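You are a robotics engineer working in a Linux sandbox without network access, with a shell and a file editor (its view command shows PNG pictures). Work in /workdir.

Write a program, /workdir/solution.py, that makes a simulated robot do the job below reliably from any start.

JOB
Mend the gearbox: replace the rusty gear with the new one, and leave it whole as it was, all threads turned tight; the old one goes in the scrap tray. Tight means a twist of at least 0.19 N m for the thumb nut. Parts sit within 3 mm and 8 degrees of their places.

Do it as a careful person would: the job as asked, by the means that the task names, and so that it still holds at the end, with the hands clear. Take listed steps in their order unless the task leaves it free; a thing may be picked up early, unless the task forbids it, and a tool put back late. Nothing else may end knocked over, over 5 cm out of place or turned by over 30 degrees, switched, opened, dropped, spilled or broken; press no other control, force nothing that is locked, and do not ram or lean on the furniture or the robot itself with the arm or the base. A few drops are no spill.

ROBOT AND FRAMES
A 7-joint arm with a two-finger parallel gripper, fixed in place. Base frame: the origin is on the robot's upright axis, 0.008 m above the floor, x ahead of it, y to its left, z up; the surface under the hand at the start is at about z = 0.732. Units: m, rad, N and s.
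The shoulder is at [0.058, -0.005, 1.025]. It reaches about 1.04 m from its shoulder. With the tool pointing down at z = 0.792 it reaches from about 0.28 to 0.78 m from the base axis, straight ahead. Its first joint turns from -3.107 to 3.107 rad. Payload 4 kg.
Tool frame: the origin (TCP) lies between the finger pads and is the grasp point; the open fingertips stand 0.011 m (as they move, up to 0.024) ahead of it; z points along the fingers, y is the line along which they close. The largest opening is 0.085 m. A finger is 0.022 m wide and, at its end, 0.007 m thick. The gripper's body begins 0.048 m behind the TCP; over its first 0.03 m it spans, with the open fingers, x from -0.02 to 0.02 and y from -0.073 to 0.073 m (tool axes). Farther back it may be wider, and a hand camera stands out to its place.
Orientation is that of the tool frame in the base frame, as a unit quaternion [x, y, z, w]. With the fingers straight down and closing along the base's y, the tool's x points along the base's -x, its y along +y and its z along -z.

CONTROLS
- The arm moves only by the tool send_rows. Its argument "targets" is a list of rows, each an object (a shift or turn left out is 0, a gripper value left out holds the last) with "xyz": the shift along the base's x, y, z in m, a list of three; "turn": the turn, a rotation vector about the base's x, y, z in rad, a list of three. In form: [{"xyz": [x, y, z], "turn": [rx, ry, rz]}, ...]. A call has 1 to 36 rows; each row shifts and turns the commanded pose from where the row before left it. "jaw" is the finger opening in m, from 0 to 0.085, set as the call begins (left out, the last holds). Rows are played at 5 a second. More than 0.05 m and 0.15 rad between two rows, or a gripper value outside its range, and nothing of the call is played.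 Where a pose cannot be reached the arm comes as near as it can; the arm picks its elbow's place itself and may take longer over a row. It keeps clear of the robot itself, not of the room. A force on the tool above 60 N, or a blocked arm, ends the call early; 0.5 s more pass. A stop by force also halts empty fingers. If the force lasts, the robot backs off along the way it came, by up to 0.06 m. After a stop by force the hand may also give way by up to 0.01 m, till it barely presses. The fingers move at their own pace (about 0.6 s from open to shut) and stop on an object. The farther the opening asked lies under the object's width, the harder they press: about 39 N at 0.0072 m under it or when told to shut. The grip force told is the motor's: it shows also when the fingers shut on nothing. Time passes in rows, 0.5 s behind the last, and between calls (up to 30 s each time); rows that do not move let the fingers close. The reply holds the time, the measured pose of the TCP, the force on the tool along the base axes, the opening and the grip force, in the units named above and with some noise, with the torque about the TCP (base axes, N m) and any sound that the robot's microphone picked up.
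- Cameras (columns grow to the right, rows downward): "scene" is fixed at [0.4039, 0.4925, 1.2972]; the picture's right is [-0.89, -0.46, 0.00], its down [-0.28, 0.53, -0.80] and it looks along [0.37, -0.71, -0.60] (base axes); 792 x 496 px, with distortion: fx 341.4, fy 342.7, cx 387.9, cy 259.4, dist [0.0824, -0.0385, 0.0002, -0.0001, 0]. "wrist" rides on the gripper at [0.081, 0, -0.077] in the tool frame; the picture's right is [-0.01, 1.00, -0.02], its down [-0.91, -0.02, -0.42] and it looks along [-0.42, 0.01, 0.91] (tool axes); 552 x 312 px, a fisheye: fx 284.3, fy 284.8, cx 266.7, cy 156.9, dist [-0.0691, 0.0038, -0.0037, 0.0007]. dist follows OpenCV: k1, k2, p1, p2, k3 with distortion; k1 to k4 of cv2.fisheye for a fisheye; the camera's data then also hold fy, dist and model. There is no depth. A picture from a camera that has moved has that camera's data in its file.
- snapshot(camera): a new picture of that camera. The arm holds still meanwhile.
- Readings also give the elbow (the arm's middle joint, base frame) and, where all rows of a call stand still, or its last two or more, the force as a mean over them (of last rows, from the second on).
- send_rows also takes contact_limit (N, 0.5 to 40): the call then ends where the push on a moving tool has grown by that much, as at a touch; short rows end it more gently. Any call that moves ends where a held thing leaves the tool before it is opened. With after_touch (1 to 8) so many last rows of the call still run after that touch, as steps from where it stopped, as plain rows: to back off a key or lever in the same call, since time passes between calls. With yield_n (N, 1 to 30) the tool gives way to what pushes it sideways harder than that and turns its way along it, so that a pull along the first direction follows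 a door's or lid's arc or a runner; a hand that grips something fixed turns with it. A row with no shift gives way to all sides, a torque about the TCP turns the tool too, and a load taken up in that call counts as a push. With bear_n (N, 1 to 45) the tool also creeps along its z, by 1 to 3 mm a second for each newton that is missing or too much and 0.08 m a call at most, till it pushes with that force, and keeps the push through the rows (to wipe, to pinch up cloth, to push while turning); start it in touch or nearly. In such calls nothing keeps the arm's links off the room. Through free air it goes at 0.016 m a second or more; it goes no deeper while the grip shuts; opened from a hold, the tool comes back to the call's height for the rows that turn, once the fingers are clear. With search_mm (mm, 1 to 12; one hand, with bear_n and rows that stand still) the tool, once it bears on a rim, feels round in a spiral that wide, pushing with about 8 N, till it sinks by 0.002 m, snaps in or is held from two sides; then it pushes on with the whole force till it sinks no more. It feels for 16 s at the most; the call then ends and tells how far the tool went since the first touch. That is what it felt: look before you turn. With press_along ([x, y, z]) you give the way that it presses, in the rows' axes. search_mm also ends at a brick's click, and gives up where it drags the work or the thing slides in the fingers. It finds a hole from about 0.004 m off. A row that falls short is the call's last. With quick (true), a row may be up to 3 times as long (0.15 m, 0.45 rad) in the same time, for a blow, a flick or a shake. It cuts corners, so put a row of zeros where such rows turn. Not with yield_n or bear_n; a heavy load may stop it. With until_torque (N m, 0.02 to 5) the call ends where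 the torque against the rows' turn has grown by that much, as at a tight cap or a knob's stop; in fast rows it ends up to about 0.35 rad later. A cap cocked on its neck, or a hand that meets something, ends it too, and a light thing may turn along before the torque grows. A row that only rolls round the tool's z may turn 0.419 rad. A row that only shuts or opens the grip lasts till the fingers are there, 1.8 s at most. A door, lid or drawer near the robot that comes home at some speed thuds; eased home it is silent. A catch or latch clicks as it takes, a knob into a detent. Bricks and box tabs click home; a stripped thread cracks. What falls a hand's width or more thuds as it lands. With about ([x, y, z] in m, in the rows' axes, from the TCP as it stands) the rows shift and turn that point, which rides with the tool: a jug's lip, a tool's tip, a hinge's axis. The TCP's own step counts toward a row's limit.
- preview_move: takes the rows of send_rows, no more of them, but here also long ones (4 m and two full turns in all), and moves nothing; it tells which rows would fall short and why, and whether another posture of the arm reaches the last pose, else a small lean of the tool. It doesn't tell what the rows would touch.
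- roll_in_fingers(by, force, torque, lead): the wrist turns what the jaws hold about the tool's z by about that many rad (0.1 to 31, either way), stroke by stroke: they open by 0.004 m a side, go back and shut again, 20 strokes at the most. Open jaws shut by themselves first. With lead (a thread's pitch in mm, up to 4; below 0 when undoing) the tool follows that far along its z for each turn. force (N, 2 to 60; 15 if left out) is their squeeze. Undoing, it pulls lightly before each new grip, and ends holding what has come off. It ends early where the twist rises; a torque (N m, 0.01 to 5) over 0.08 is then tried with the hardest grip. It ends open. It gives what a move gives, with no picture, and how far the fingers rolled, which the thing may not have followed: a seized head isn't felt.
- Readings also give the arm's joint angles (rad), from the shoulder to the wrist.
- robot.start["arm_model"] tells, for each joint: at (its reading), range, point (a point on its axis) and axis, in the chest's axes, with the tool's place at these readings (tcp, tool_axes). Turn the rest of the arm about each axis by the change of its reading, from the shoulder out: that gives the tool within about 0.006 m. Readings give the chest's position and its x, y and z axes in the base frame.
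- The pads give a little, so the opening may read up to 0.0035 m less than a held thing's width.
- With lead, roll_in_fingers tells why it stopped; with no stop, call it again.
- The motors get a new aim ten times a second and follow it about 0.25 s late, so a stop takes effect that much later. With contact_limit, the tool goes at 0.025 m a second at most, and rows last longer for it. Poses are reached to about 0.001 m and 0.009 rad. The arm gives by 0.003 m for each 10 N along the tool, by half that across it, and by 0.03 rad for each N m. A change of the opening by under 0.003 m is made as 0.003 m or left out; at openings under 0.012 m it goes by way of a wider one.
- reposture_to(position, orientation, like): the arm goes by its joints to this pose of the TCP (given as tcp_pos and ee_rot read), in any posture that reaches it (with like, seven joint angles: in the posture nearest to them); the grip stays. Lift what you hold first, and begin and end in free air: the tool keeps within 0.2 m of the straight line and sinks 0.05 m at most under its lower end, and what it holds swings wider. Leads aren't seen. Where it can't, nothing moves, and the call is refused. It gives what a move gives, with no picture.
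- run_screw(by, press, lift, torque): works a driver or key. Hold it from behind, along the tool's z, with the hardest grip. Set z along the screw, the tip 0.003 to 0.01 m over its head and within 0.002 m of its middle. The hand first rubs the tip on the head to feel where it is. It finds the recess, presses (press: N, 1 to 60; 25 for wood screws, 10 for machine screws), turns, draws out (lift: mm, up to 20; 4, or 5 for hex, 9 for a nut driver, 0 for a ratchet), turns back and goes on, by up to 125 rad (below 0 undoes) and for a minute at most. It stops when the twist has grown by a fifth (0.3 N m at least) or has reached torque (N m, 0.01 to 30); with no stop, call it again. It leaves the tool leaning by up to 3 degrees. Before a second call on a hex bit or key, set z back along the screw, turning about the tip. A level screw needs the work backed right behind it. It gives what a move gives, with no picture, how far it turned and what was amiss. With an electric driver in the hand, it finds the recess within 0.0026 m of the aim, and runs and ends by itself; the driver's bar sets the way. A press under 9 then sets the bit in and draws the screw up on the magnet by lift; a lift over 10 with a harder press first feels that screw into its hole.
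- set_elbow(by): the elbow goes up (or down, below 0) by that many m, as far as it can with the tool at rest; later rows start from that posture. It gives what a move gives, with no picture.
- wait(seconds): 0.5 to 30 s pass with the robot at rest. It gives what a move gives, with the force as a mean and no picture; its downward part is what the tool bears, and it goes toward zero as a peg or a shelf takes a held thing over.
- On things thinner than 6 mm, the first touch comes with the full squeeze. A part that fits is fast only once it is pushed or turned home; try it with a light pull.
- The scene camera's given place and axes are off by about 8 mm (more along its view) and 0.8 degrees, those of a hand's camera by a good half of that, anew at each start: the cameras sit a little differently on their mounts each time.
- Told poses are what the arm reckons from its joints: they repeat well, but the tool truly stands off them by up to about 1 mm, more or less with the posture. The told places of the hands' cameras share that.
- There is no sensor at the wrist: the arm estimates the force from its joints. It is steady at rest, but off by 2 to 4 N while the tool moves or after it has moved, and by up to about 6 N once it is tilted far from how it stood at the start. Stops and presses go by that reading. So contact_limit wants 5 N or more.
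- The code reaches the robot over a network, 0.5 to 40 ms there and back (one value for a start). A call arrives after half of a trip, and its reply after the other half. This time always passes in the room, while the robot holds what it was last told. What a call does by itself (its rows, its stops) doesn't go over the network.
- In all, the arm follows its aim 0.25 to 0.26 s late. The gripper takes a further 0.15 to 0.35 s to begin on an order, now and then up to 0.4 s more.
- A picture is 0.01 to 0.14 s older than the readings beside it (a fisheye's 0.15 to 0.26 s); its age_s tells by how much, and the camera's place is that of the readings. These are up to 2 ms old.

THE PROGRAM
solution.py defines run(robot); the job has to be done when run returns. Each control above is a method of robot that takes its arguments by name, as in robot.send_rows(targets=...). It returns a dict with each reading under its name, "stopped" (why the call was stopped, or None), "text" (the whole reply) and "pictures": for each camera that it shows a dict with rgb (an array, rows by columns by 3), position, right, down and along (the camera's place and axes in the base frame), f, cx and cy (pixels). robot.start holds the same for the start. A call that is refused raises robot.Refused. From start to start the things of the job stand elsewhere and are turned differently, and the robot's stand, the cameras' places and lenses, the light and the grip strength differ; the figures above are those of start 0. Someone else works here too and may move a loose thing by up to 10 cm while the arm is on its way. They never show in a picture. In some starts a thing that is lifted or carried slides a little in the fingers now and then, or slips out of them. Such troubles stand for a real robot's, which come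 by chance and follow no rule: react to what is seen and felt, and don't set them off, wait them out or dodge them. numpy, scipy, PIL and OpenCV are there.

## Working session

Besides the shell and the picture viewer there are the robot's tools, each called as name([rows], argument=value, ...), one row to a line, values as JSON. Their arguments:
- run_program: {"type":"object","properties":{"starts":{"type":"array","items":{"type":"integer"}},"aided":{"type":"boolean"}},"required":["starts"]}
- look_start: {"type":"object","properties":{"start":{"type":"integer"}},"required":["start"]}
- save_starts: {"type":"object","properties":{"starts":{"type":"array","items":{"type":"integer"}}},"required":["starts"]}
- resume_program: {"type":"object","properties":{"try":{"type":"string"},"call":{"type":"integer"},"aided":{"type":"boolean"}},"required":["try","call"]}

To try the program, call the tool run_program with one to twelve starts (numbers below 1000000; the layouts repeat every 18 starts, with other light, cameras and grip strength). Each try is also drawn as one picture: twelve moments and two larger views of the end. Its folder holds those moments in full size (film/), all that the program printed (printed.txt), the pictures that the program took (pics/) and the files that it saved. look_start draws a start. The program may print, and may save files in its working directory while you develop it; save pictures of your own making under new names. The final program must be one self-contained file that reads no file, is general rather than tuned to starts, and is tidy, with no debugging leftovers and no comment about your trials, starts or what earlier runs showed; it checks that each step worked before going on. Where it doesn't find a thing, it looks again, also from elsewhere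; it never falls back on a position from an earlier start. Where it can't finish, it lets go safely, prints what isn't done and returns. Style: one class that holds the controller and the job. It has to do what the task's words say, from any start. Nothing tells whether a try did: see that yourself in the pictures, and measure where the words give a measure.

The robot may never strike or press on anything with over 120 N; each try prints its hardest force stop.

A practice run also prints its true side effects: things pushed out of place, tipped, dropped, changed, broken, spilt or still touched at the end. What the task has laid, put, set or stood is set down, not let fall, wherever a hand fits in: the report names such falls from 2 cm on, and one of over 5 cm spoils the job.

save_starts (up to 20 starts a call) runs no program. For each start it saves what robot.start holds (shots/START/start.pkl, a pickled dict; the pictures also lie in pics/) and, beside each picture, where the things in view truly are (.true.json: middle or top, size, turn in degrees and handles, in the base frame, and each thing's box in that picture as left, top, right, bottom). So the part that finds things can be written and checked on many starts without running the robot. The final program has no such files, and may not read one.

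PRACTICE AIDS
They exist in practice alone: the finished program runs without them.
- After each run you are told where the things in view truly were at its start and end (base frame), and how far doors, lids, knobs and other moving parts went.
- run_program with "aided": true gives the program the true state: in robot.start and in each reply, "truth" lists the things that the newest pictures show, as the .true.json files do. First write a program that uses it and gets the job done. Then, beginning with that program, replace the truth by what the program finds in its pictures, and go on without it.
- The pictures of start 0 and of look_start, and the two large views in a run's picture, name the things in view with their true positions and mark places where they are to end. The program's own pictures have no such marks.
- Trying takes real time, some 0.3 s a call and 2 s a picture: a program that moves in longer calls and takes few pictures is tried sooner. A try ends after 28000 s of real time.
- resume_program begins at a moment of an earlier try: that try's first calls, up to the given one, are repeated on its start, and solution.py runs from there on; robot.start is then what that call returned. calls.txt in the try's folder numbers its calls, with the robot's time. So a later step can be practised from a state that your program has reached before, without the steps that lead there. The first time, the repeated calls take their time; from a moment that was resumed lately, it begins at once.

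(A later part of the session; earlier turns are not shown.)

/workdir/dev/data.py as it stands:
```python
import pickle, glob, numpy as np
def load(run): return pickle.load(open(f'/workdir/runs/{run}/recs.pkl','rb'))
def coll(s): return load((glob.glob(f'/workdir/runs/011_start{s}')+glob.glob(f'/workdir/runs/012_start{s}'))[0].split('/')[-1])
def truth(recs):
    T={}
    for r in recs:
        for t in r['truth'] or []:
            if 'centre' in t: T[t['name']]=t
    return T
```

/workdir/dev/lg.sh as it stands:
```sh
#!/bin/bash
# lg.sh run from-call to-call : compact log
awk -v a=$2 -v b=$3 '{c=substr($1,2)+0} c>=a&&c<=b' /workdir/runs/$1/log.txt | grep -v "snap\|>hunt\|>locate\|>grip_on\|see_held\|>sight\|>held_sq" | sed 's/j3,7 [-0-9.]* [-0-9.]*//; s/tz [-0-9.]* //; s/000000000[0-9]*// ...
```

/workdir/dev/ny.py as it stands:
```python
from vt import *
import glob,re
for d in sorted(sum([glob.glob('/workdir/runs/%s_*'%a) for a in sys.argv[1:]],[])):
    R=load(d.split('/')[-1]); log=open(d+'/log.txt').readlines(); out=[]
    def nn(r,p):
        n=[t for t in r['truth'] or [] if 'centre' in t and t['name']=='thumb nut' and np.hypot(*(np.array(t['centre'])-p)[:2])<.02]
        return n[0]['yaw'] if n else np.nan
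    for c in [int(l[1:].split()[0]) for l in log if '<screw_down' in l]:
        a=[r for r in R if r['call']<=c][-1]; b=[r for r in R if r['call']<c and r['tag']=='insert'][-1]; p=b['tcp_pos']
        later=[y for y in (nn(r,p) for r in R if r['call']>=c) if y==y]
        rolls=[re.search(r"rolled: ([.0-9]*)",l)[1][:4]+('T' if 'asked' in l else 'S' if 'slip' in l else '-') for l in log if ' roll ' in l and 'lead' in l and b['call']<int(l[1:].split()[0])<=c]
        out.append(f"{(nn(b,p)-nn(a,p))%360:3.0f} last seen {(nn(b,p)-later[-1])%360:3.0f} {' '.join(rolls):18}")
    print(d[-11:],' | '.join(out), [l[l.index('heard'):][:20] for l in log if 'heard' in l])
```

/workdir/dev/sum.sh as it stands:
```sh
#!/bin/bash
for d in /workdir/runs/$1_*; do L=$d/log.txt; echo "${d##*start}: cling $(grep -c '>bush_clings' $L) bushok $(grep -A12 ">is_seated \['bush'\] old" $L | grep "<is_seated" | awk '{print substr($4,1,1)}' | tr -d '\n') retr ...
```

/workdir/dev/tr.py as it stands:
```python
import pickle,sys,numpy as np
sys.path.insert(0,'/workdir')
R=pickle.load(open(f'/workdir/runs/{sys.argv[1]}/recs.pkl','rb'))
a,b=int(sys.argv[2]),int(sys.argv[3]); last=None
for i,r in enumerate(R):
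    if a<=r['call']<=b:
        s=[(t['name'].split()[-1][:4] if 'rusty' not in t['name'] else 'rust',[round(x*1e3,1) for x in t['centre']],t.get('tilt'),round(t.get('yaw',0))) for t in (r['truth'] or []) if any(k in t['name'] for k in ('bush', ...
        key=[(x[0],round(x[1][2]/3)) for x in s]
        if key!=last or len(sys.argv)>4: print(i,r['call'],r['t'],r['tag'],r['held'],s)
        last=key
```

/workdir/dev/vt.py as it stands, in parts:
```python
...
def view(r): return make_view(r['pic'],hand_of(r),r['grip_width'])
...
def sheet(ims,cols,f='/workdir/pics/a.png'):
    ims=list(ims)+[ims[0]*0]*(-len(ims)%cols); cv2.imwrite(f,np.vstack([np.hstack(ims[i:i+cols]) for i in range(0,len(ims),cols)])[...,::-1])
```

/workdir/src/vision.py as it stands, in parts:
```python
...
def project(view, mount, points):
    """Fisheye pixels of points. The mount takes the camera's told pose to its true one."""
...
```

run_program(starts=[214,222,223,224,225,226,227,228,229,230,231,232], aided=true)

```text
start 214: the program ran to its end; ended at 960 s after 344 calls; force stops 0; side effects: none; picture: runs/090_start214/film.png
truly, at the start (base frame, m): gear case middle [0.686, 0.184, 0.767], turned -100.0 degrees; gear middle [0.706, 0.469, 0.75], turned -147.0 degrees; drive pinion middle [0.695, 0.24, 0.776], turned -100.0 degrees; drive slider middle [0.674, 0.12, 0.763], turned -100.0 degrees; gear case cover middle [0.686, 0.189, 0.788], turned -100.0 degrees; thumb nut middle [0.643, 0.232, 0.79], turned -100.0 degrees; thumb nut middle [0.728, 0.136, 0.79], turned -100.0 degrees; scrap tray top [0.668, -0.094, 0.74], turned -57.0 degrees; gear board middle [0.594, 0.452, 0.745], turned -68.0 degrees
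truly, at the end (base frame, m): gear case middle [0.685, 0.184, 0.767], turned -100.0 degrees; drive pinion middle [0.695, 0.24, 0.776], turned -99.0 degrees; drive slider middle [0.674, 0.121, 0.763], turned -100.0 degrees; slider wiper middle [0.674, 0.119, 0.77], turned -100.0 degrees; gear case cover middle [0.686, 0.19, 0.788], turned -100.0 degrees; thumb nut middle [0.643, 0.232, 0.79], turned 90.0 degrees; thumb nut middle [0.728, 0.136, 0.79], turned 91.0 degrees; rusty gear middle [0.669, -0.094, 0.749], turned -129.0 degrees; scrap tray top [0.668, -0.094, 0.74], turned -57.0 degrees; scrap tray middle [0.668, -0.094, 0.749], turned -57.0 degrees; gearbox leaflet middle [0.912, 0.261, 0.869], turned -82.0 degrees; gear board middle [0.594, 0.452, 0.745], turned -68.0 degrees
The gearbox is mended.
sim 960.4 real 2263 calls 344

start 222: the program ran to its end; ended at 866 s after 313 calls; force stops 0; side effects: none; picture: runs/090_start222/film.png
truly, at the start (base frame, m): gear case middle [0.666, 0.039, 0.777], turned -85.0 degrees; gear middle [0.727, 0.242, 0.764], turned 175.0 degrees; drive pinion middle [0.66, 0.096, 0.786], turned -85.0 degrees; drive slider middle [0.672, -0.025, 0.773], turned -85.0 degrees; gear case cover middle [0.665, 0.044, 0.798], turned -85.0 degrees; thumb nut middle [0.612, 0.074, 0.8], turned -85.0 degrees; thumb nut middle [0.719, 0.004, 0.8], turned -85.0 degrees; scrap tray top [0.722, -0.194, 0.75], turned -89.0 degrees
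truly, at the end (base frame, m): gear case middle [0.666, 0.039, 0.777], turned -85.0 degrees; drive pinion middle [0.66, 0.096, 0.786], turned -79.0 degrees; drive slider middle [0.672, -0.025, 0.773], turned -85.0 degrees; slider wiper middle [0.672, -0.027, 0.781], turned -85.0 degrees; gear case cover middle [0.665, 0.045, 0.798], turned -85.0 degrees; thumb nut middle [0.612, 0.075, 0.8], turned 110.0 degrees; thumb nut middle [0.719, 0.004, 0.8], turned 109.0 degrees; rusty gear middle [0.723, -0.194, 0.759], turned -106.0 degrees; scrap tray top [0.722, -0.194, 0.75], turned -89.0 degrees; scrap tray middle [0.722, -0.194, 0.759], turned -89.0 degrees; gearbox leaflet middle [1.002, 0.066, 0.879], turned -88.0 degrees; gear board middle [0.739, 0.322, 0.755], turned -92.0 degrees
The gearbox is mended.
sim 865.7 real 1992 calls 313

start 223: the program ran to its end; ended at 1022 s after 371 calls; force stops 0; side effects: none; picture: runs/090_start223/film.png
truly, at the start (base frame, m): gear case middle [0.61, -0.047, 0.777], turned -88.0 degrees; gear middle [0.79, 0.196, 0.755], turned 145.0 degrees; drive pinion middle [0.609, 0.009, 0.786], turned -88.0 degrees; drive slider middle [0.612, -0.112, 0.773], turned -88.0 degrees; slider wiper middle [0.612, -0.114, 0.781], turned -88.0 degrees; gear case cover middle [0.61, -0.042, 0.798], turned -88.0 degrees; thumb nut middle [0.559, -0.009, 0.8], turned -88.0 degrees; thumb nut middle [0.662, -0.086, 0.8], turned -88.0 degrees; scrap tray top [0.686, -0.253, 0.75], turned -125.0 degrees; scrap tray middle [0.686, -0.253, 0.759], turned -125.0 degrees; green work t-shirt middle [0.744, -0.488, 0.806], its own corners (two of the hem, then the upper outer ends) [[0.787, -0.409, 0.753], [0.765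, -0.447, 0.753], [0.708, -0.409, 0.769], [0.725, -0.405, 0.752]], the middle of its top edge [0.734, -0.506, 0.848], 10% lying open; small laundry basket middle [0.739, -0.495, 0.791], turned -97.0 degrees
truly, at the end (base frame, m): gear case middle [0.611, -0.047, 0.777], turned -88.0 degrees; drive pinion middle [0.609, 0.01, 0.786], turned -87.0 degrees; drive slider middle [0.612, -0.112, 0.773], turned -88.0 degrees; slider wiper middle [0.612, -0.114, 0.781], turned -88.0 degrees; gear case cover middle [0.611, -0.042, 0.798], turned -88.0 degrees; thumb nut middle [0.559, -0.009, 0.8], turned 103.0 degrees; thumb nut middle [0.662, -0.086, 0.8], turned 104.0 degrees; rusty gear middle [0.687, -0.251, 0.759], turned -106.0 degrees; scrap tray top [0.686, -0.253, 0.75], turned -125.0 degrees; scrap tray middle [0.686, -0.253, 0.759], turned -125.0 degrees; gearbox leaflet middle [0.926, 0.015, 0.879], turned -97.0 degrees; gear board middle [0.656, 0.298, 0.755], turned -128.0 degrees
The gearbox is mended.
sim 1021.5 real 2188 calls 371

start 224: the program ran to its end; ended at 946 s after 338 calls; force stops 0; side effects: none; picture: runs/090_start224/film.png
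truly, at the start (base frame, m): gear case middle [0.66, 0.015, 0.771], turned -137.0 degrees; gear middle [0.794, 0.255, 0.759], turned 37.0 degrees; drive pinion middle [0.702, 0.054, 0.78], turned -137.0 degrees; drive slider middle [0.613, -0.029, 0.768], turned -137.0 degrees; slider wiper middle [0.611, -0.031, 0.775], turned -137.0 degrees; gear case cover middle [0.664, 0.019, 0.792], turned -137.0 degrees; thumb nut middle [0.655, 0.079, 0.794], turned -137.0 degrees; thumb nut middle [0.665, -0.049, 0.794], turned -137.0 degrees; scrap tray top [0.746, -0.215, 0.745], turned -111.0 degrees
truly, at the end (base frame, m): gear case middle [0.66, 0.015, 0.771], turned -137.0 degrees; drive pinion middle [0.702, 0.054, 0.78], turned -137.0 degrees; drive slider middle [0.613, -0.028, 0.768], turned -137.0 degrees; slider wiper middle [0.611, -0.03, 0.775], turned -137.0 degrees; gear case cover middle [0.664, 0.019, 0.792], turned -137.0 degrees; thumb nut middle [0.655, 0.079, 0.794], turned 53.0 degrees; thumb nut middle [0.665, -0.048, 0.794], turned 50.0 degrees; rusty gear middle [0.741, -0.213, 0.754], turned -162.0 degrees; scrap tray top [0.746, -0.215, 0.745], turned -111.0 degrees; scrap tray middle [0.746, -0.215, 0.753], turned -111.0 degrees; gearbox leaflet middle [0.962, 0.035, 0.874], turned -99.0 degrees; gear board middle [0.71, 0.322, 0.749], turned -83.0 degrees
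The gearbox is mended.
sim 945.7 real 2144 calls 338

start 225: the program ran to its end; ended at 866 s after 317 calls; force stops 0; side effects: none; picture: runs/090_start225/film.png
truly, at the start (base frame, m): gear case middle [0.603, 0.05, 0.766], turned -36.0 degrees; gear middle [0.696, 0.294, 0.754], turned -52.0 degrees; drive pinion middle [0.557, 0.083, 0.775], turned -36.0 degrees; drive slider middle [0.655, 0.011, 0.763], turned -36.0 degrees; gear case cover middle [0.599, 0.053, 0.787], turned -36.0 degrees; thumb nut middle [0.541, 0.033, 0.789], turned -36.0 degrees; thumb nut middle [0.665, 0.066, 0.789], turned -36.0 degrees; scrap tray top [0.646, -0.202, 0.74], turned -82.0 degrees; scrap tray middle [0.646, -0.202, 0.748], turned -82.0 degrees; green work t-shirt middle [0.759, -0.435, 0.795], its own corners (two of the hem, then the upper outer ends) [[0.798, -0.353, 0.742], [0.778, -0.392, 0.742], [0.718, -0.358, 0.759], [0.736, -0.353, 0.742]], the middle of its top edge [0.75, -0.453, 0.837], 10% lying open; small laundry basket middle [0.754, -0.442, 0.781], turned -93.0 degrees
truly, at the end (base frame, m): gear case middle [0.603, 0.049, 0.766], turned -36.0 degrees; drive pinion middle [0.557, 0.083, 0.775], turned -36.0 degrees; drive slider middle [0.655, 0.011, 0.763], turned -37.0 degrees; slider wiper middle [0.657, 0.01, 0.77], turned -37.0 degrees; gear case cover middle [0.598, 0.053, 0.787], turned -36.0 degrees; thumb nut middle [0.541, 0.033, 0.789], turned 146.0 degrees; thumb nut middle [0.665, 0.066, 0.789], turned 150.0 degrees; rusty gear middle [0.645, -0.203, 0.749], turned -55.0 degrees; scrap tray top [0.646, -0.202, 0.74], turned -82.0 degrees; gearbox leaflet middle [0.927, -0.008, 0.868], turned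 -80.0 degrees; scrap tray middle [0.646, -0.202, 0.748], turned -82.0 degrees; gear board middle [0.659, 0.333, 0.744], turned -88.0 degrees
truly, parts that move: brown shipping carton back bottom flap turns from 90 (shut) to 0 (open) degrees: 0 at the start, 0 to 0 on the way, 0 at the end
The gearbox is mended.
sim 866.2 real 2024 calls 317

start 226: the program ran to its end; ended at 875 s after 299 calls; force stops 0; side effects: none; picture: runs/090_start226/film.png
truly, at the start (base frame, m): gear case middle [0.554, 0.098, 0.77], turned -91.0 degrees; gear middle [0.593, 0.32, 0.757], turned 92.0 degrees; drive pinion middle [0.555, 0.155, 0.779], turned -91.0 degrees; drive slider middle [0.553, 0.033, 0.766], turned -91.0 degrees; slider wiper middle [0.553, 0.031, 0.774], turned -91.0 degrees; gear case cover middle [0.554, 0.103, 0.791], turned -91.0 degrees; thumb nut middle [0.505, 0.139, 0.793], turned -91.0 degrees; thumb nut middle [0.603, 0.057, 0.793], turned -91.0 degrees; scrap tray top [0.684, -0.105, 0.743], turned -39.0 degrees; scrap tray middle [0.684, -0.105, 0.752], turned -39.0 degrees
truly, at the end (base frame, m): gear case middle [0.554, 0.098, 0.77], turned -91.0 degrees; drive pinion middle [0.554, 0.155, 0.779], turned -91.0 degrees; drive slider middle [0.553, 0.033, 0.766], turned -91.0 degrees; slider wiper middle [0.553, 0.031, 0.774], turned -91.0 degrees; gear case cover middle [0.554, 0.102, 0.791], turned -91.0 degrees; thumb nut middle [0.504, 0.138, 0.793], turned 87.0 degrees; thumb nut middle [0.603, 0.057, 0.793], turned 100.0 degrees; rusty gear middle [0.685, -0.105, 0.752], turned -116.0 degrees; scrap tray top [0.684, -0.105, 0.743], turned -39.0 degrees; scrap tray middle [0.684, -0.105, 0.752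], turned -39.0 degrees; gearbox leaflet middle [0.873, 0.19, 0.872], turned -83.0 degrees; gear board middle [0.589, 0.411, 0.748], turned -84.0 degrees
The gearbox is mended.
sim 874.8 real 2037 calls 299

start 227: the program ran to its end; ended at 724 s after 271 calls; force stops 0; side effects: none; picture: runs/090_start227/film.png
truly, at the start (base frame, m): gear case middle [0.679, 0.107, 0.769], turned -104.0 degrees; gear middle [0.739, 0.332, 0.757], turned 54.0 degrees; drive pinion middle [0.693, 0.162, 0.778], turned -104.0 degrees; drive slider middle [0.664, 0.044, 0.766], turned -104.0 degrees; gear case cover middle [0.68, 0.112, 0.79], turned -104.0 degrees; thumb nut middle [0.64, 0.158, 0.792], turned -104.0 degrees; thumb nut middle [0.718, 0.056, 0.792], turned -104.0 degrees; scrap tray top [0.68, -0.14, 0.743], turned -86.0 degrees
truly, at the end (base frame, m): gear case middle [0.679, 0.107, 0.769], turned -104.0 degrees; thrust washer middle [0.684, 0.126, 0.756], turned -100.0 degrees; gear bush middle [0.432, 0.285, 0.749], turned -70.0 degrees; gear middle [0.739, 0.332, 0.757], turned 54.0 degrees; drive pinion middle [0.693, 0.162, 0.778], turned -105.0 degrees; drive slider middle [0.664, 0.044, 0.766], turned -104.0 degrees; connecting rod middle [0.512, -0.007, 0.743], turned -114.0 degrees; slider wiper middle [0.663, 0.042, 0.773], turned -104.0 degrees; gear case cover middle [0.543, 0.284, 0.748], turned -83.0 degrees; thumb nut middle [0.564, 0.163, 0.746], turned 114.0 degrees; thumb nut middle [0.544, 0.094, 0.746], turned 109.0 degrees; rusty gear middle [0.682, -0.137, 0.752], turned -128.0 degrees; scrap tray top [0.68, -0.14, 0.743], turned -86.0 degrees; gear board middle [0.726, 0.426, 0.747], turned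 -96.0 degrees
stopped: there is no free place for the bush. Not done: have the bush on; have the new gear on; have the rod on; have the cover on; have the first nut on; have the second nut on
there is no free place for the bush
sim 723.7 real 1646 calls 271

start 228: the program ran to its end; ended at 1036 s after 375 calls; force stops 0; side effects: none; picture: runs/090_start228/film.png
truly, at the start (base frame, m): gear case middle [0.669, 0.258, 0.763], turned -144.0 degrees; gear middle [0.703, 0.494, 0.75], turned -126.0 degrees; drive pinion middle [0.715, 0.292, 0.772], turned -144.0 degrees; drive slider middle [0.616, 0.22, 0.759], turned -144.0 degrees; slider wiper middle [0.614, 0.219, 0.766], turned -144.0 degrees; gear case cover middle [0.673, 0.261, 0.784], turned -144.0 degrees; thumb nut middle [0.672, 0.322, 0.786], turned -144.0 degrees; thumb nut middle [0.666, 0.194, 0.786], turned -144.0 degrees; scrap tray top [0.762, -0.015, 0.736], turned -41.0 degrees
truly, at the end (base frame, m): gear case middle [0.669, 0.258, 0.763], turned -144.0 degrees; drive pinion middle [0.715, 0.292, 0.772], turned -138.0 degrees; drive slider middle [0.616, 0.22, 0.759], turned -144.0 degrees; slider wiper middle [0.615, 0.219, 0.766], turned -144.0 degrees; gear case cover middle [0.673, 0.262, 0.784], turned -143.0 degrees; thumb nut middle [0.672, 0.322, 0.786], turned 37.0 degrees; thumb nut middle [0.666, 0.195, 0.786], turned 49.0 degrees; rusty gear middle [0.762, -0.015, 0.745], turned -175.0 degrees; scrap tray top [0.762, -0.015, 0.736], turned -41.0 degrees; scrap tray middle [0.762, -0.015, 0.745], turned -41.0 degrees; gearbox leaflet middle [0.954, 0.29, 0.865], turned -78.0 degrees; gear board middle [0.655, 0.515, 0.741], turned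 -101.0 degrees
The gearbox is mended.
sim 1036.0 real 2305 calls 375

start 229: the program ran to its end; ended at 939 s after 323 calls; force stops 0; side effects: none; picture: runs/090_start229/film.png
truly, at the start (base frame, m): gear case middle [0.575, 0.135, 0.776], turned -132.0 degrees; gear middle [0.73, 0.437, 0.763], turned 157.0 degrees; drive pinion middle [0.613, 0.177, 0.785], turned -132.0 degrees; drive slider middle [0.532, 0.086, 0.772], turned -132.0 degrees; slider wiper middle [0.531, 0.085, 0.78], turned -132.0 degrees; gear case cover middle [0.579, 0.139, 0.797], turned -132.0 degrees; thumb nut middle [0.565, 0.198, 0.799], turned -132.0 degrees; thumb nut middle [0.586, 0.072, 0.799], turned -132.0 degrees; scrap tray top [0.707, -0.13, 0.749], turned -103.0 degrees; scrap tray middle [0.707, -0.13, 0.758], turned -103.0 degrees
truly, at the end (base frame, m): gear case middle [0.575, 0.135, 0.776], turned -132.0 degrees; drive pinion middle [0.613, 0.177, 0.785], turned -132.0 degrees; drive slider middle [0.533, 0.087, 0.772], turned -132.0 degrees; gear case cover middle [0.579, 0.138, 0.797], turned -132.0 degrees; thumb nut middle [0.565, 0.198, 0.799], turned 58.0 degrees; thumb nut middle [0.586, 0.072, 0.799], turned 57.0 degrees; rusty gear middle [0.708, -0.13, 0.758], turned -166.0 degrees; scrap tray top [0.707, -0.13, 0.749], turned -103.0 degrees; scrap tray middle [0.707, -0.13, 0.758], turned -103.0 degrees; gearbox leaflet middle [0.958, 0.076, 0.878], turned -110.0 degrees; gear board middle [0.726, 0.42, 0.754], turned -103.0 degrees
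The gearbox is mended.
sim 939.0 real 2102 calls 323

start 230: the program ran to its end; ended at 922 s after 342 calls; force stops 0; side effects: none; picture: runs/090_start230/film.png
truly, at the start (base frame, m): gear case middle [0.54, 0.076, 0.771], turned -155.0 degrees; gear middle [0.696, 0.326, 0.759], turned 111.0 degrees; drive pinion middle [0.592, 0.1, 0.78], turned -155.0 degrees; drive slider middle [0.481, 0.048, 0.768], turned -155.0 degrees; slider wiper middle [0.479, 0.048, 0.775], turned -155.0 degrees; gear case cover middle [0.545, 0.078, 0.792], turned -155.0 degrees; thumb nut middle [0.556, 0.138, 0.794], turned -155.0 degrees; thumb nut middle [0.525, 0.014, 0.794], turned -155.0 degrees; scrap tray top [0.689, -0.134, 0.745], turned -93.0 degrees; gear board middle [0.618, 0.388, 0.749], turned -91.0 degrees
truly, at the end (base frame, m): gear case middle [0.54, 0.076, 0.771], turned -155.0 degrees; drive pinion middle [0.592, 0.1, 0.78], turned -155.0 degrees; drive slider middle [0.481, 0.049, 0.768], turned -155.0 degrees; slider wiper middle [0.48, 0.048, 0.775], turned -155.0 degrees; gear case cover middle [0.545, 0.078, 0.792], turned -155.0 degrees; thumb nut middle [0.556, 0.138, 0.794], turned 24.0 degrees; thumb nut middle [0.525, 0.014, 0.794], turned 36.0 degrees; rusty gear middle [0.69, -0.135, 0.754], turned 175.0 degrees; scrap tray top [0.689, -0.134, 0.745], turned -93.0 degrees; scrap tray middle [0.689, -0.134, 0.753], turned -93.0 degrees; gearbox leaflet middle [0.879, 0.127, 0.874], turned -83.0 degrees; gear board middle [0.618, 0.388, 0.749], turned -91.0 degrees
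The gearbox is mended.
sim 921.6 real 2201 calls 342

start 231: the program ran to its end; ended at 922 s after 328 calls; force stops 0; side effects: none; picture: runs/090_start231/film.png
truly, at the start (base frame, m): gear case middle [0.626, 0.031, 0.766], turned -107.0 degrees; gear middle [0.812, 0.276, 0.754], turned 117.0 degrees; drive pinion middle [0.643, 0.085, 0.775], turned -107.0 degrees; drive slider middle [0.608, -0.032, 0.763], turned -107.0 degrees; slider wiper middle [0.607, -0.034, 0.77], turned -107.0 degrees; gear case cover middle [0.628, 0.035, 0.787], turned -107.0 degrees; thumb nut middle [0.59, 0.083, 0.789], turned -107.0 degrees; thumb nut middle [0.663, -0.022, 0.789], turned -107.0 degrees; scrap tray top [0.731, -0.246, 0.74], turned -95.0 degrees; scrap tray middle [0.731, -0.246, 0.748], turned -95.0 degrees
truly, at the end (base frame, m): gear case middle [0.627, 0.031, 0.766], turned -107.0 degrees; drive pinion middle [0.643, 0.085, 0.775], turned -103.0 degrees; drive slider middle [0.608, -0.031, 0.763], turned -107.0 degrees; slider wiper middle [0.608, -0.033, 0.77], turned -107.0 degrees; gear case cover middle [0.628, 0.035, 0.787], turned -106.0 degrees; thumb nut middle [0.59, 0.083, 0.789], turned 86.0 degrees; thumb nut middle [0.663, -0.022, 0.789], turned 83.0 degrees; rusty gear middle [0.733, -0.244, 0.749], turned -134.0 degrees; scrap tray top [0.731, -0.246, 0.74], turned -95.0 degrees; scrap tray middle [0.731, -0.246, 0.748], turned -95.0 degrees; gear board middle [0.786, 0.289, 0.744], turned -112.0 degrees; gearbox leaflet middle [1.023, 0.087, 0.868], turned -90.0 degrees
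The gearbox is mended.
sim 922.3 real 2166 calls 328

start 232: the program ran to its end; ended at 970 s after 332 calls; force stops 0; side effects: none; picture: runs/090_start232/film.png
truly, at the start (base frame, m): gear case middle [0.685, 0.185, 0.767], turned -100.0 degrees; gear middle [0.706, 0.469, 0.75], turned -147.0 degrees; drive pinion middle [0.695, 0.24, 0.776], turned -100.0 degrees; drive slider middle [0.674, 0.12, 0.763], turned -100.0 degrees; slider wiper middle [0.674, 0.118, 0.77], turned -100.0 degrees; gear case cover middle [0.686, 0.189, 0.788], turned -100.0 degrees; thumb nut middle [0.643, 0.232, 0.79], turned -100.0 degrees; thumb nut middle [0.728, 0.137, 0.79], turned -100.0 degrees; scrap tray top [0.668, -0.094, 0.74], turned -57.0 degrees; scrap tray middle [0.668, -0.094, 0.749], turned -57.0 degrees; gearbox leaflet middle [0.912, 0.262, 0.869], turned -82.0 degrees
truly, at the end (base frame, m): gear case middle [0.686, 0.184, 0.767], turned -100.0 degrees; drive pinion middle [0.695, 0.24, 0.776], turned -100.0 degrees; drive slider middle [0.675, 0.121, 0.763], turned -100.0 degrees; slider wiper middle [0.674, 0.119, 0.77], turned -100.0 degrees; gear case cover middle [0.687, 0.19, 0.788], turned -100.0 degrees; thumb nut middle [0.643, 0.232, 0.79], turned 88.0 degrees; thumb nut middle [0.728, 0.136, 0.79], turned 93.0 degrees; rusty gear middle [0.669, -0.094, 0.749], turned -129.0 degrees; scrap tray top [0.668, -0.094, 0.74], turned -57.0 degrees; scrap tray middle [0.668, -0.094, 0.749], turned -57.0 degrees; gearbox leaflet middle [0.912, 0.262, 0.869], turned -82.0 degrees; gear board middle [0.592, 0.451, 0.745], turned -68.0 degrees
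The gearbox is mended.
sim 970.4 real 2271 calls 332
```

```bash
cd /workdir; dev/sum.sh 090; (cd dev; python3 ny.py 090 | cut -c1-90); python3 dev/tr.py 090_start227 100 280 | cut -c1-220; grep -n '>discard_old_gear\|>put_back\|>drive_bush\|<bush_stays\|>check_shaft\|>put_on\|>park\|>insert' runs/090_start227/log.txt | tail -22
```

```text
214: cling 9 bushok T retry 1 hunt 0 notsq 1 search 1 mesh 0 liftF 0 seatF 0 tight T T 
222: cling 3 bushok T retry 0 hunt 0 notsq 0 search 0 mesh 1 liftF 0 seatF 0 tight T T 
223: cling 5 bushok T retry 3 hunt 2 notsq 2 search 0 mesh 1 liftF 0 seatF 0 tight T T 
224: cling 7 bushok T retry 1 hunt 0 notsq 1 search 0 mesh 0 liftF 0 seatF 0 tight T T 
225: cling 2 bushok T retry 0 hunt 0 notsq 0 search 1 mesh 0 liftF 0 seatF 0 tight T T 
226: cling 3 bushok T retry 0 hunt 0 notsq 0 search 0 mesh 0 liftF 0 seatF 0 tight T T 
227: cling 26 bushok F retry 1 hunt 0 notsq 1 search 0 mesh 0 liftF 0 seatF 4 tight 
228: cling 1 bushok T retry 3 hunt 2 notsq 2 search 1 mesh 1 liftF 0 seatF 0 tight T T 
229: cling 5 bushok T retry 1 hunt 0 notsq 1 search 2 mesh 0 liftF 0 seatF 0 tight T T 
230: cling 6 bushok T retry 1 hunt 0 notsq 1 search 0 mesh 0 liftF 0 seatF 0 tight T T 
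231: cling 3 bushok T retry 1 hunt 0 notsq 1 search 0 mesh 1 liftF 0 seatF 0 tight T T 
232: cling 7 bushok T retry 1 hunt 0 notsq 1 search 0 mesh 0 liftF 0 seatF 0 tight T T 
90_start214  23 last seen  23 7.85T              |  22 last seen  22 3.47T              []
90_start222  23 last seen  23 8.02T              |  22 last seen  22 3.45T              []
90_start223  28 last seen  27 8.20T              |  21 last seen  21 7.85T              []
90_start224  26 last seen  26 3.36T              |  25 last seen  25 9.49T              []
90_start225  31 last seen  31 7.94T              |  23 last seen  23 0.01T              []
90_start226  36 last seen  35 16.0- 1.25T        |  22 last seen  22 8.20T              []
90_start227  []
90_start228  31 last seen  31 0.01T              |  22 last seen  22 7.85T              []
90_start229  25 last seen  25 12.2T              |  25 last seen  25 12.2T              []
90_start230  39 last seen  35 0.03T              |  23 last seen  23 7.94T              []
90_start231  27 last seen  26 8.18T              |  23 last seen  23 7.85T              []
90_start232  23 last seen  23 15.7- 0.19T        |  19 last seen  19 7.95T              []
21 104 327.4 take_off None [('bush', [684.0, 127.0, 768.0], 0, -104), ('rust', [684.0, 127.0, 767.0], 0, -104)]
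23 112 343.8 park rod [('rust', [684.0, 126.0, 767.0], 0, -104)]
24 117 351.1 take_off None [('bush', [684.0, 126.0, 768.0], 0, -104), ('rust', [684.0, 126.0, 767.0], 0, -104)]
26 124 362.6 bush_clings old gear [('bush', [684.0, 126.0, 779.0], 0, -102), ('rust', [684.0, 126.0, 778.0], 0, -102)]
27 126 368.2 bush_clings old gear [('bush', [684.0, 127.0, 768.0], 0, -102), ('rust', [684.0, 126.0, 778.0], 0, -102)]
28 132 386.0 bush_stays old gear [('wash', [684.0, 127.0, 756.0], 0, -101), ('bush', [684.0, 126.0, 768.0], 0, -89), ('rust', [612.0, 145.0, 829.0], 1, -102)]
29 144 420.0 follow_case None [('bush', [684.0, 127.0, 768.0], 0, -89), ('rust', [685.0, 127.0, 767.0], 2, -102)]
32 153 435.2 bush_clings old gear [('bush', [684.0, 126.0, 778.0], 0, -89), ('rust', [684.0, 127.0, 778.0], 1, -101)]
34 157 446.3 bush_clings old gear [('bush', [684.0, 127.0, 779.0], 0, -89), ('rust', [685.0, 127.0, 778.0], 1, -101)]
41 171 485.3 bush_clings old gear [('bush', [685.0, 126.0, 778.0], 1, -89), ('rust', [685.0, 127.0, 778.0], 1, -101)]
42 173 490.9 bush_clings old gear [('bush', [684.0, 127.0, 779.0], 1, -89), ('rust', [685.0, 127.0, 778.0], 1, -101)]
43 175 496.5 bush_clings old gear [('bush', [685.0, 126.0, 778.0], 1, -89), ('rust', [685.0, 127.0, 778.0], 1, -101)]
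44 177 502.1 bush_clings old gear [('bush', [684.0, 127.0, 779.0], 1, -89), ('rust', [685.0, 127.0, 778.0], 1, -101)]
46 181 513.2 bush_clings old gear [('bush', [685.0, 126.0, 778.0], 1, -89), ('rust', [685.0, 127.0, 778.0], 1, -101)]
48 185 524.4 bush_clings old gear [('bush', [685.0, 126.0, 779.0], 1, -89), ('rust', [685.0, 126.0, 778.0], 1, -101)]
56 202 571.4 drive_bush_up old gear [('wash', [684.0, 126.0, 756.0], 0, -100), ('bush', [687.0, 125.0, 819.0], 1, -92), ('rust', [688.0, 125.0, 818.0], 1, -101)]
57 204 573.5 drive_bush_up old gear [('bush', [692.0, 164.0, 821.0], 1, -92), ('rust', [693.0, 164.0, 820.0], 1, -101)]
58 209 584.6 scrap old gear [('wash', [684.0, 126.0, 756.0], 0, -100), ('bush', [680.0, -138.0, 818.0], 6, -119), ('rust', [680.0, -139.0, 809.0], 0, -127)]
59 215 596.9 locate None [('wash', [684.0, 126.0, 756.0], 0, -100), ('bush', [681.0, -138.0, 762.0], 6, -119), ('rust', [681.0, -138.0, 752.0], 0, -127)]
60 217 601.3 check_shaft None [('wash', [684.0, 126.0, 756.0], 0, -100), ('rust', [681.0, -138.0, 752.0], 0, -127)]
61 219 607.0 check_shaft None [('wash', [684.0, 126.0, 756.0], 0, -100), ('bush', [681.0, -138.0, 762.0], 6, -119), ('rust', [681.0, -138.0, 752.0], 0, -127)]
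65 231 635.1 park bush [('wash', [684.0, 126.0, 756.0], 0, -100), ('bush', [598.0, -32.0, 772.0], 3, -110), ('rust', [682.0, -137.0, 752.0], 0, -128)]
66 235 644.1 park bush [('wash', [684.0, 126.0, 756.0], 0, -100), ('bush', [502.0, 145.0, 777.0], 2, -88)]
67 239 652.3 park bush [('wash', [684.0, 126.0, 756.0], 0, -100), ('bush', [478.0, 69.0, 777.0], 2, -97), ('rust', [682.0, -137.0, 752.0], 0, -128)]
69 247 670.8 park bush [('wash', [684.0, 126.0, 756.0], 0, -100), ('bush', [457.0, 211.0, 776.0], 2, -79)]
70 251 678.9 park bush [('bush', [422.0, 130.0, 777.0], 2, -87)]
72 259 696.4 park bush [('wash', [684.0, 126.0, 756.0], 0, -100), ('bush', [578.0, -153.0, 776.0], 1, -124), ('rust', [682.0, -137.0, 752.0], 0, -128)]
73 263 705.0 park bush [('bush', [463.0, -87.0, 776.0], 2, -119), ('rust', [682.0, -137.0, 752.0], 0, -128)]
74 267 715.1 park bush [('bush', [432.0, 286.0, 777.0], 2, -70)]
79:[52 171]  >park [] first nut
133:[83 290]  >park [] second nut
167:[97 316]  >park [] cover
201:[110 340]  >park [] rod
227:[117 351] >discard_old_gear [] 
297:[133 389]    <bush_stays False
298:[133 389]    >put_back [] old gear
318:[146 424] >discard_old_gear [] 
597:[200 569]    >drive_bush_up [] old gear
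656:[215 597] >check_shaft [] 
680:[221 614] >put_on ['washer'] 
682:[221 614] >put_on ['bush'] 
720:[229 631]  >park [] bush
768:[249 675] >park [] bush
```

```bash
cd /workdir && dev/lg.sh 090_start227 126 137 130; echo ...; dev/lg.sh 090_start227 200 238 130 | grep -v "WASHER\|OPEN\|TRAY"
```

```text
126 fit RUSTY 1 q 0.7 d [-2.6,0.4,2.6,1.0,3.4,0.3] at [684.9,123.3,768.3]
126 in hand [0.1,0.7,-0.1,-0.0,0.0,1.3]
126 [([0.684,0.127,0.768],0)]
126 <bush_clings False
126 >bush_stays [] old gear
127 send 7 p [683.1,120.0,815.4] e [-0.1,-0.1,0.4] f [2.2,-0.1,-2.4] w 0.0301 
128 send 36 p [682.8,119.6,814.9] e [-0.4,-0.5,-0.1] f [1.6,0.8,-2.3] w 0.0301 
129 send 10 p [678.0,121.0,814.9] e [0.6,-0.5,-0.1] f [2.5,0.1,-2.0] w 0.0301 
130 send 11 p [683.6,120.1,840.9] e [0.4,0.0,-0.1] f [1.9,0.1,-4.7] w 0.0301 
131 send 11 p [610.7,138.4,852.3] e [0.2,0.1,-0.7] f [2.0,-1.6,-1.6] w 0.0301 
132 >is_seated ['bush'] old gear
132 fit BUSH 1 q 0.6 d [0.1,-0.0,-0.5,-0.2,0.3,0.0] at [683.8,125.7,755.5]
132 <is_seated False
133 send 11 p [683.2,119.7,840.1] e [-0.0,-0.4,-0.9] f [1.3,0.8,1.2] w 0.0301 
133 <bush_stays False
133 >put_back [] old gear
134 send 5 p [683.4,119.8,840.3] e [0.1,-0.3,-0.6] f [1.7,0.6,0.6] w 0.0301 
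135 send 17 {'cl': 6} p [683.4,119.7,802.4] e [0.1,-0.3,10.7] f [0.9,0.5,2.4] w 0.0301 stopped in row 14: TOUCH
136 send 32 p [682.8,119.9,802.3] e [-0.5,-0.1,1.4] f [1.4,-0.1,4.5] w 0.0301 
137 send 7 {'cl': 6} p [682.6,119.9,802.3] e [-0.7,-0.1,10.6] f [2.0,0.0,2.5] w 0.0301 stopped in row 5: TOUCH
...
200 send 24 p [683.9,120.3,802.5] e [0.1,1.7,0.5] f [-2.5,1.1,-1.8] w 0.0301 
200 >drive_bush_up [] old gear
201 send 9 p [686.6,118.9,842.3] e [2.8,0.3,0.3] f [3.1,-0.7,-2.6] w 0.0301 
202 fit RUSTY 1 q 0.54 d [-0.5,-0.6,-1.2,-1.0,3.6,-0.7] at [685.8,116.7,799.7]
202 in hand [0.9,0.0,-1.8,-0.3,0.2,3.1]
203 send 6 p [691.4,157.5,844.4] e [-0.8,0.6,0.2] f [1.6,-0.8,-1.8] w 0.0301 
204 fit RUSTY 1 q 0.67 d [0.3,0.4,0.0,0.3,-0.4,-1.1] at [690.5,152.6,800.2]
204 in hand [0.9,0.2,-1.9,-0.3,0.2,3.7]
205 send 5 p [691.3,157.2,837.7] e [-0.5,0.5,-0.7] f [2.1,0.5,-0.5] w 0.0301 
206 send 8 {'cl': 6} p [691.8,156.6,822.8] e [-0.0,-0.1,0.4] f [2.2,0.7,2.4] w 0.0301 
207 send 9 p [692.3,157.0,842.7] e [0.5,0.3,0.3] f [2.6,-0.2,-1.9] w 0.0301 
207 <pick True
207 >scrap [] old gear
208 send 22 p [676.0,-143.6,833.2] e [-0.7,0.1,-0.3] f [2.3,0.9,0.4] w 0.0301 
209 fit RUSTY 1 q 0.7 d [-2.3,0.1,-1.1,0.2,2.6,-0.9] at [678.9,-140.5,797.2]
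209 in hand [0.9,0.1,-2.0,-0.3,0.3,3.0]
209 <sight True
210 send 5 p [676.9,-143.7,813.9] e [-0.4,0.1,0.2] f [1.9,0.7,-0.2] w 0.0301 
211 send 16 {'cl': 6} p [677.0,-143.5,776.3] e [-0.3,0.3,2.6] f [1.5,1.1,3.6] w 0.0301 
212 send 1 {'jaw': 0.038} p [677.1,-143.5,776.4] e [-0.2,0.3,2.7] f [2.7,0.5,1.1] w 0.0384 
213 send 6 p [677.0,-143.6,803.9] e [-0.3,0.2,0.2] f [2.0,0.5,-1.2] w 0.0384 
214 send 15 {'jaw': 0.085} p [679.7,-140.1,888.7] e [-0.9,0.0,0.1] f [2.1,2.3,-1.1] w 0.0851 
215 <sight True
215 fit RUSTY 1 q 0.87 d [2.1,-1.5,0.2,-4.6,-5.4,-2.4] at [680.4,-138.1,741.5]
215 <sight True
215 <discard_old_gear True
215 >check_shaft [] 
216 send 17 {'jaw': 0.085} p [680.7,146.9,842.5] e [-0.6,0.4,-0.0] f [3.7,-0.9,0.0] w 0.0851 
217 >is_seated ['washer'] 
217 <is_seated True
217 >is_seated ['bush'] 
217 fit BUSH 1 q 0.4 d [-0.1,-0.3,-1.0,0.2,-0.1,-0.0] at [684.1,126.0,755.9]
217 <is_seated False
218 send 25 {'jaw': 0.085} p [690.1,107.5,842.4] e [0.9,0.1,-0.1] f [1.6,1.0,1.1] w 0.0851 
219 >is_seated ['bush'] 
219 fit BUSH 1 q 0.37 d [0.1,-0.5,0.2,0.4,-0.0,0.0] at [683.3,127.1,757.6]
219 <is_seated False
220 send 32 {'jaw': 0.085} p [666.7,136.1,842.4] e [0.9,0.9,-0.1] f [1.5,-0.1,-0.7] w 0.0851 
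221 >is_seated ['bush'] 
221 fit BUSH 1 q 0.23 d [0.1,-0.2,-1.1,0.1,0.1,0.0] at [684.3,126.6,755.7]
221 <is_seated False
221 <check_shaft True
221 >put_on ['washer'] 
221 <put_on True
221 >put_on ['bush'] 
221 >pick ['bush'] 
222 send 24 {'jaw': 0.085} p [681.7,-136.6,900.8] e [1.7,1.9,-0.3] f [2.3,2.2,1.2] w 0.0851 
223 fit BUSH 1 q 0.71 d [0.4,0.2,0.3,-0.2,-2.3,-0.0] at [684.3,-136.4,751.6]
223 <sight True
223 >reach_for ['bush'] 
223 PLAN bush 24 roll -0.0 tilt 0.0 pinch [0.0,-0.0,-23.5]
224 send 9 {'jaw': 0.024} p [681.5,-137.8,812.9] e [0.1,-0.2,0.4] f [2.8,0.2,2.1] w 0.024 
225 fit BUSH 1 q 0.81 d [0.0,-0.1,-0.0,0.0,0.0,0.0] at [681.1,-137.5,751.2]
226 send 5 p [681.3,-137.5,804.9] e [0.2,0.0,0.2] f [2.9,0.6,2.1] w 0.024 
227 send 10 {'cl': 6} p [680.9,-137.0,785.4] e [-0.2,0.5,0.7] f [2.8,-0.4,0.8] w 0.024 
228 send 1 {'jaw': 0.0} p [680.8,-137.4,785.7] e [-0.3,0.1,1.0] f [2.2,-1.2,1.5] w 0.0128 
228 >lift [] bush
229 send 11 {'cl': 9} p [680.7,-137.7,813.2] e [-0.4,-0.2,0.5] f [2.3,-0.5,-1.0] w 0.0128 
229 <lift True
229 <pick True
229 <held_square False
229 >park [] bush
230 send 16 p [597.9,-32.1,795.4] e [-0.7,0.3,0.4] f [2.1,0.1,1.3] w 0.0128 
231 fit BUSH 1 q 0.87 d [0.8,0.7,-0.0,-0.5,-0.9,0.0] at [593.8,-32.8,755.9]
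231 in hand [4.3,1.0,-9.5,0.1,-1.2,74.9]
232 send 5 p [602.8,-31.8,792.2] e [0.2,-0.1,0.0] f [1.8,-0.4,0.8] w 0.0128 
233 send 12 {'cl': 6} p [602.9,-32.0,772.7] e [0.3,-0.3,0.5] f [2.2,0.3,2.8] w 0.0128 
234 send 19 p [501.5,144.9,800.6] e [-0.6,0.3,0.4] f [2.5,-0.1,1.3] w 0.0128 
235 fit BUSH 1 q 0.47 d [0.1,-0.6,0.1,-0.7,-0.1,0.0] at [493.5,141.4,754.6]
235 in hand [4.7,0.9,-9.5,0.1,-1.2,74.9]
236 send 5 p [502.1,144.7,792.7] e [-0.5,0.1,0.5] f [2.4,-0.5,0.3] w 0.0128 
237 send 12 {'cl': 6} p [502.9,144.4,772.8] e [0.3,-0.2,0.6] f [3.0,0.1,2.9] w 0.0128 
238 send 15 p [477.3,68.7,800.4] e [-0.5,-0.3,0.2] f [2.6,-0.5,1.2] w 0.0128 
```

```bash
cd /workdir/dev && cat > b1.py <<'EOF'
from vt import *
R=load('090_start227')
ims=[]
for i in (28,64,65,66):
    r=R[i]; v=view(r); m=r['mount']
    t=[t for t in r['truth'] if 'bush' in t['name'] and 'centre' in t][0]
    p=project(v,m,np.array([t['centre']]))[0]
    im=cv2.getRectSubPix((v.rgb*255).astype(np.uint8),(110,110),tuple(p.tolist()))
    ims.append(cv2.resize(im,None,fx=3.5,fy=3.5,interpolation=cv2.INTER_CUBIC))
sheet(ims,4)
EOF
python3 b1.py
```

```text
(no output)
```

View /workdir/pics/a.png

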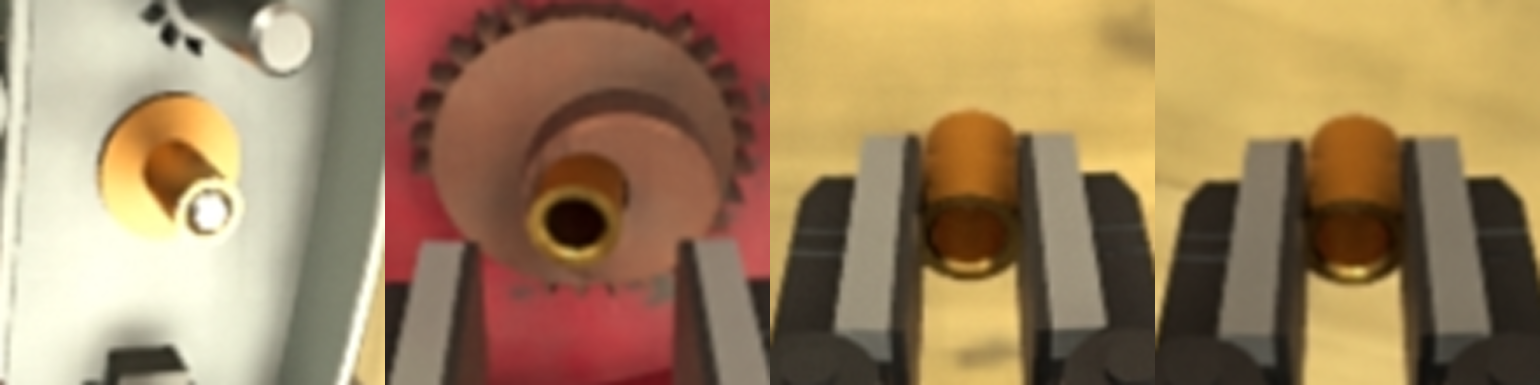

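```bash
cd /workdir/dev && cat > b2.py <<'EOF'
from vt import *
import glob,pickle,os
out=[];held=[]
for d in sorted(glob.glob('/workdir/runs/0[3-9]*_*')):
    if not os.path.exists(d+'/recs.pkl'): continue
    try: R=load(d.split('/')[-1])
    except Exception as e: continue
    for i,r in enumerate(R):
        if not r.get('truth') or r.get('case') is None: continue
        if r['tag'] in ('bush_stays','check_shaft') or r['held']=='bush':
            r['id']=f"{d.split('/')[-1]}:{i}"
            (held if r['held']=='bush' else out).append(r)
pickle.dump((out,held),open('/tmp/bush.pkl','wb')); print(len(out),len(held),[r['id'] for r in held])
EOF
time python3 b2.py
```

```text
193 21 ['053_start158:193', '053_start158:200', '053_start158:201', '087_start167:18', '087_start167:19', '087_start167:23', '087_start167:24', '088_start164:21', '088_start164:22', '088_start164:28', '088_start164:29', '090_start227:65', '090_start227:66', '090_start227:67', '090_start227:68', '090_start227:69', '090_start227:70', '090_start227:71', '090_start227:72', '090_start227:73', '090_start227:74']
real	0m15.865s
user	0m1.593s
sys	0m2.334s
```

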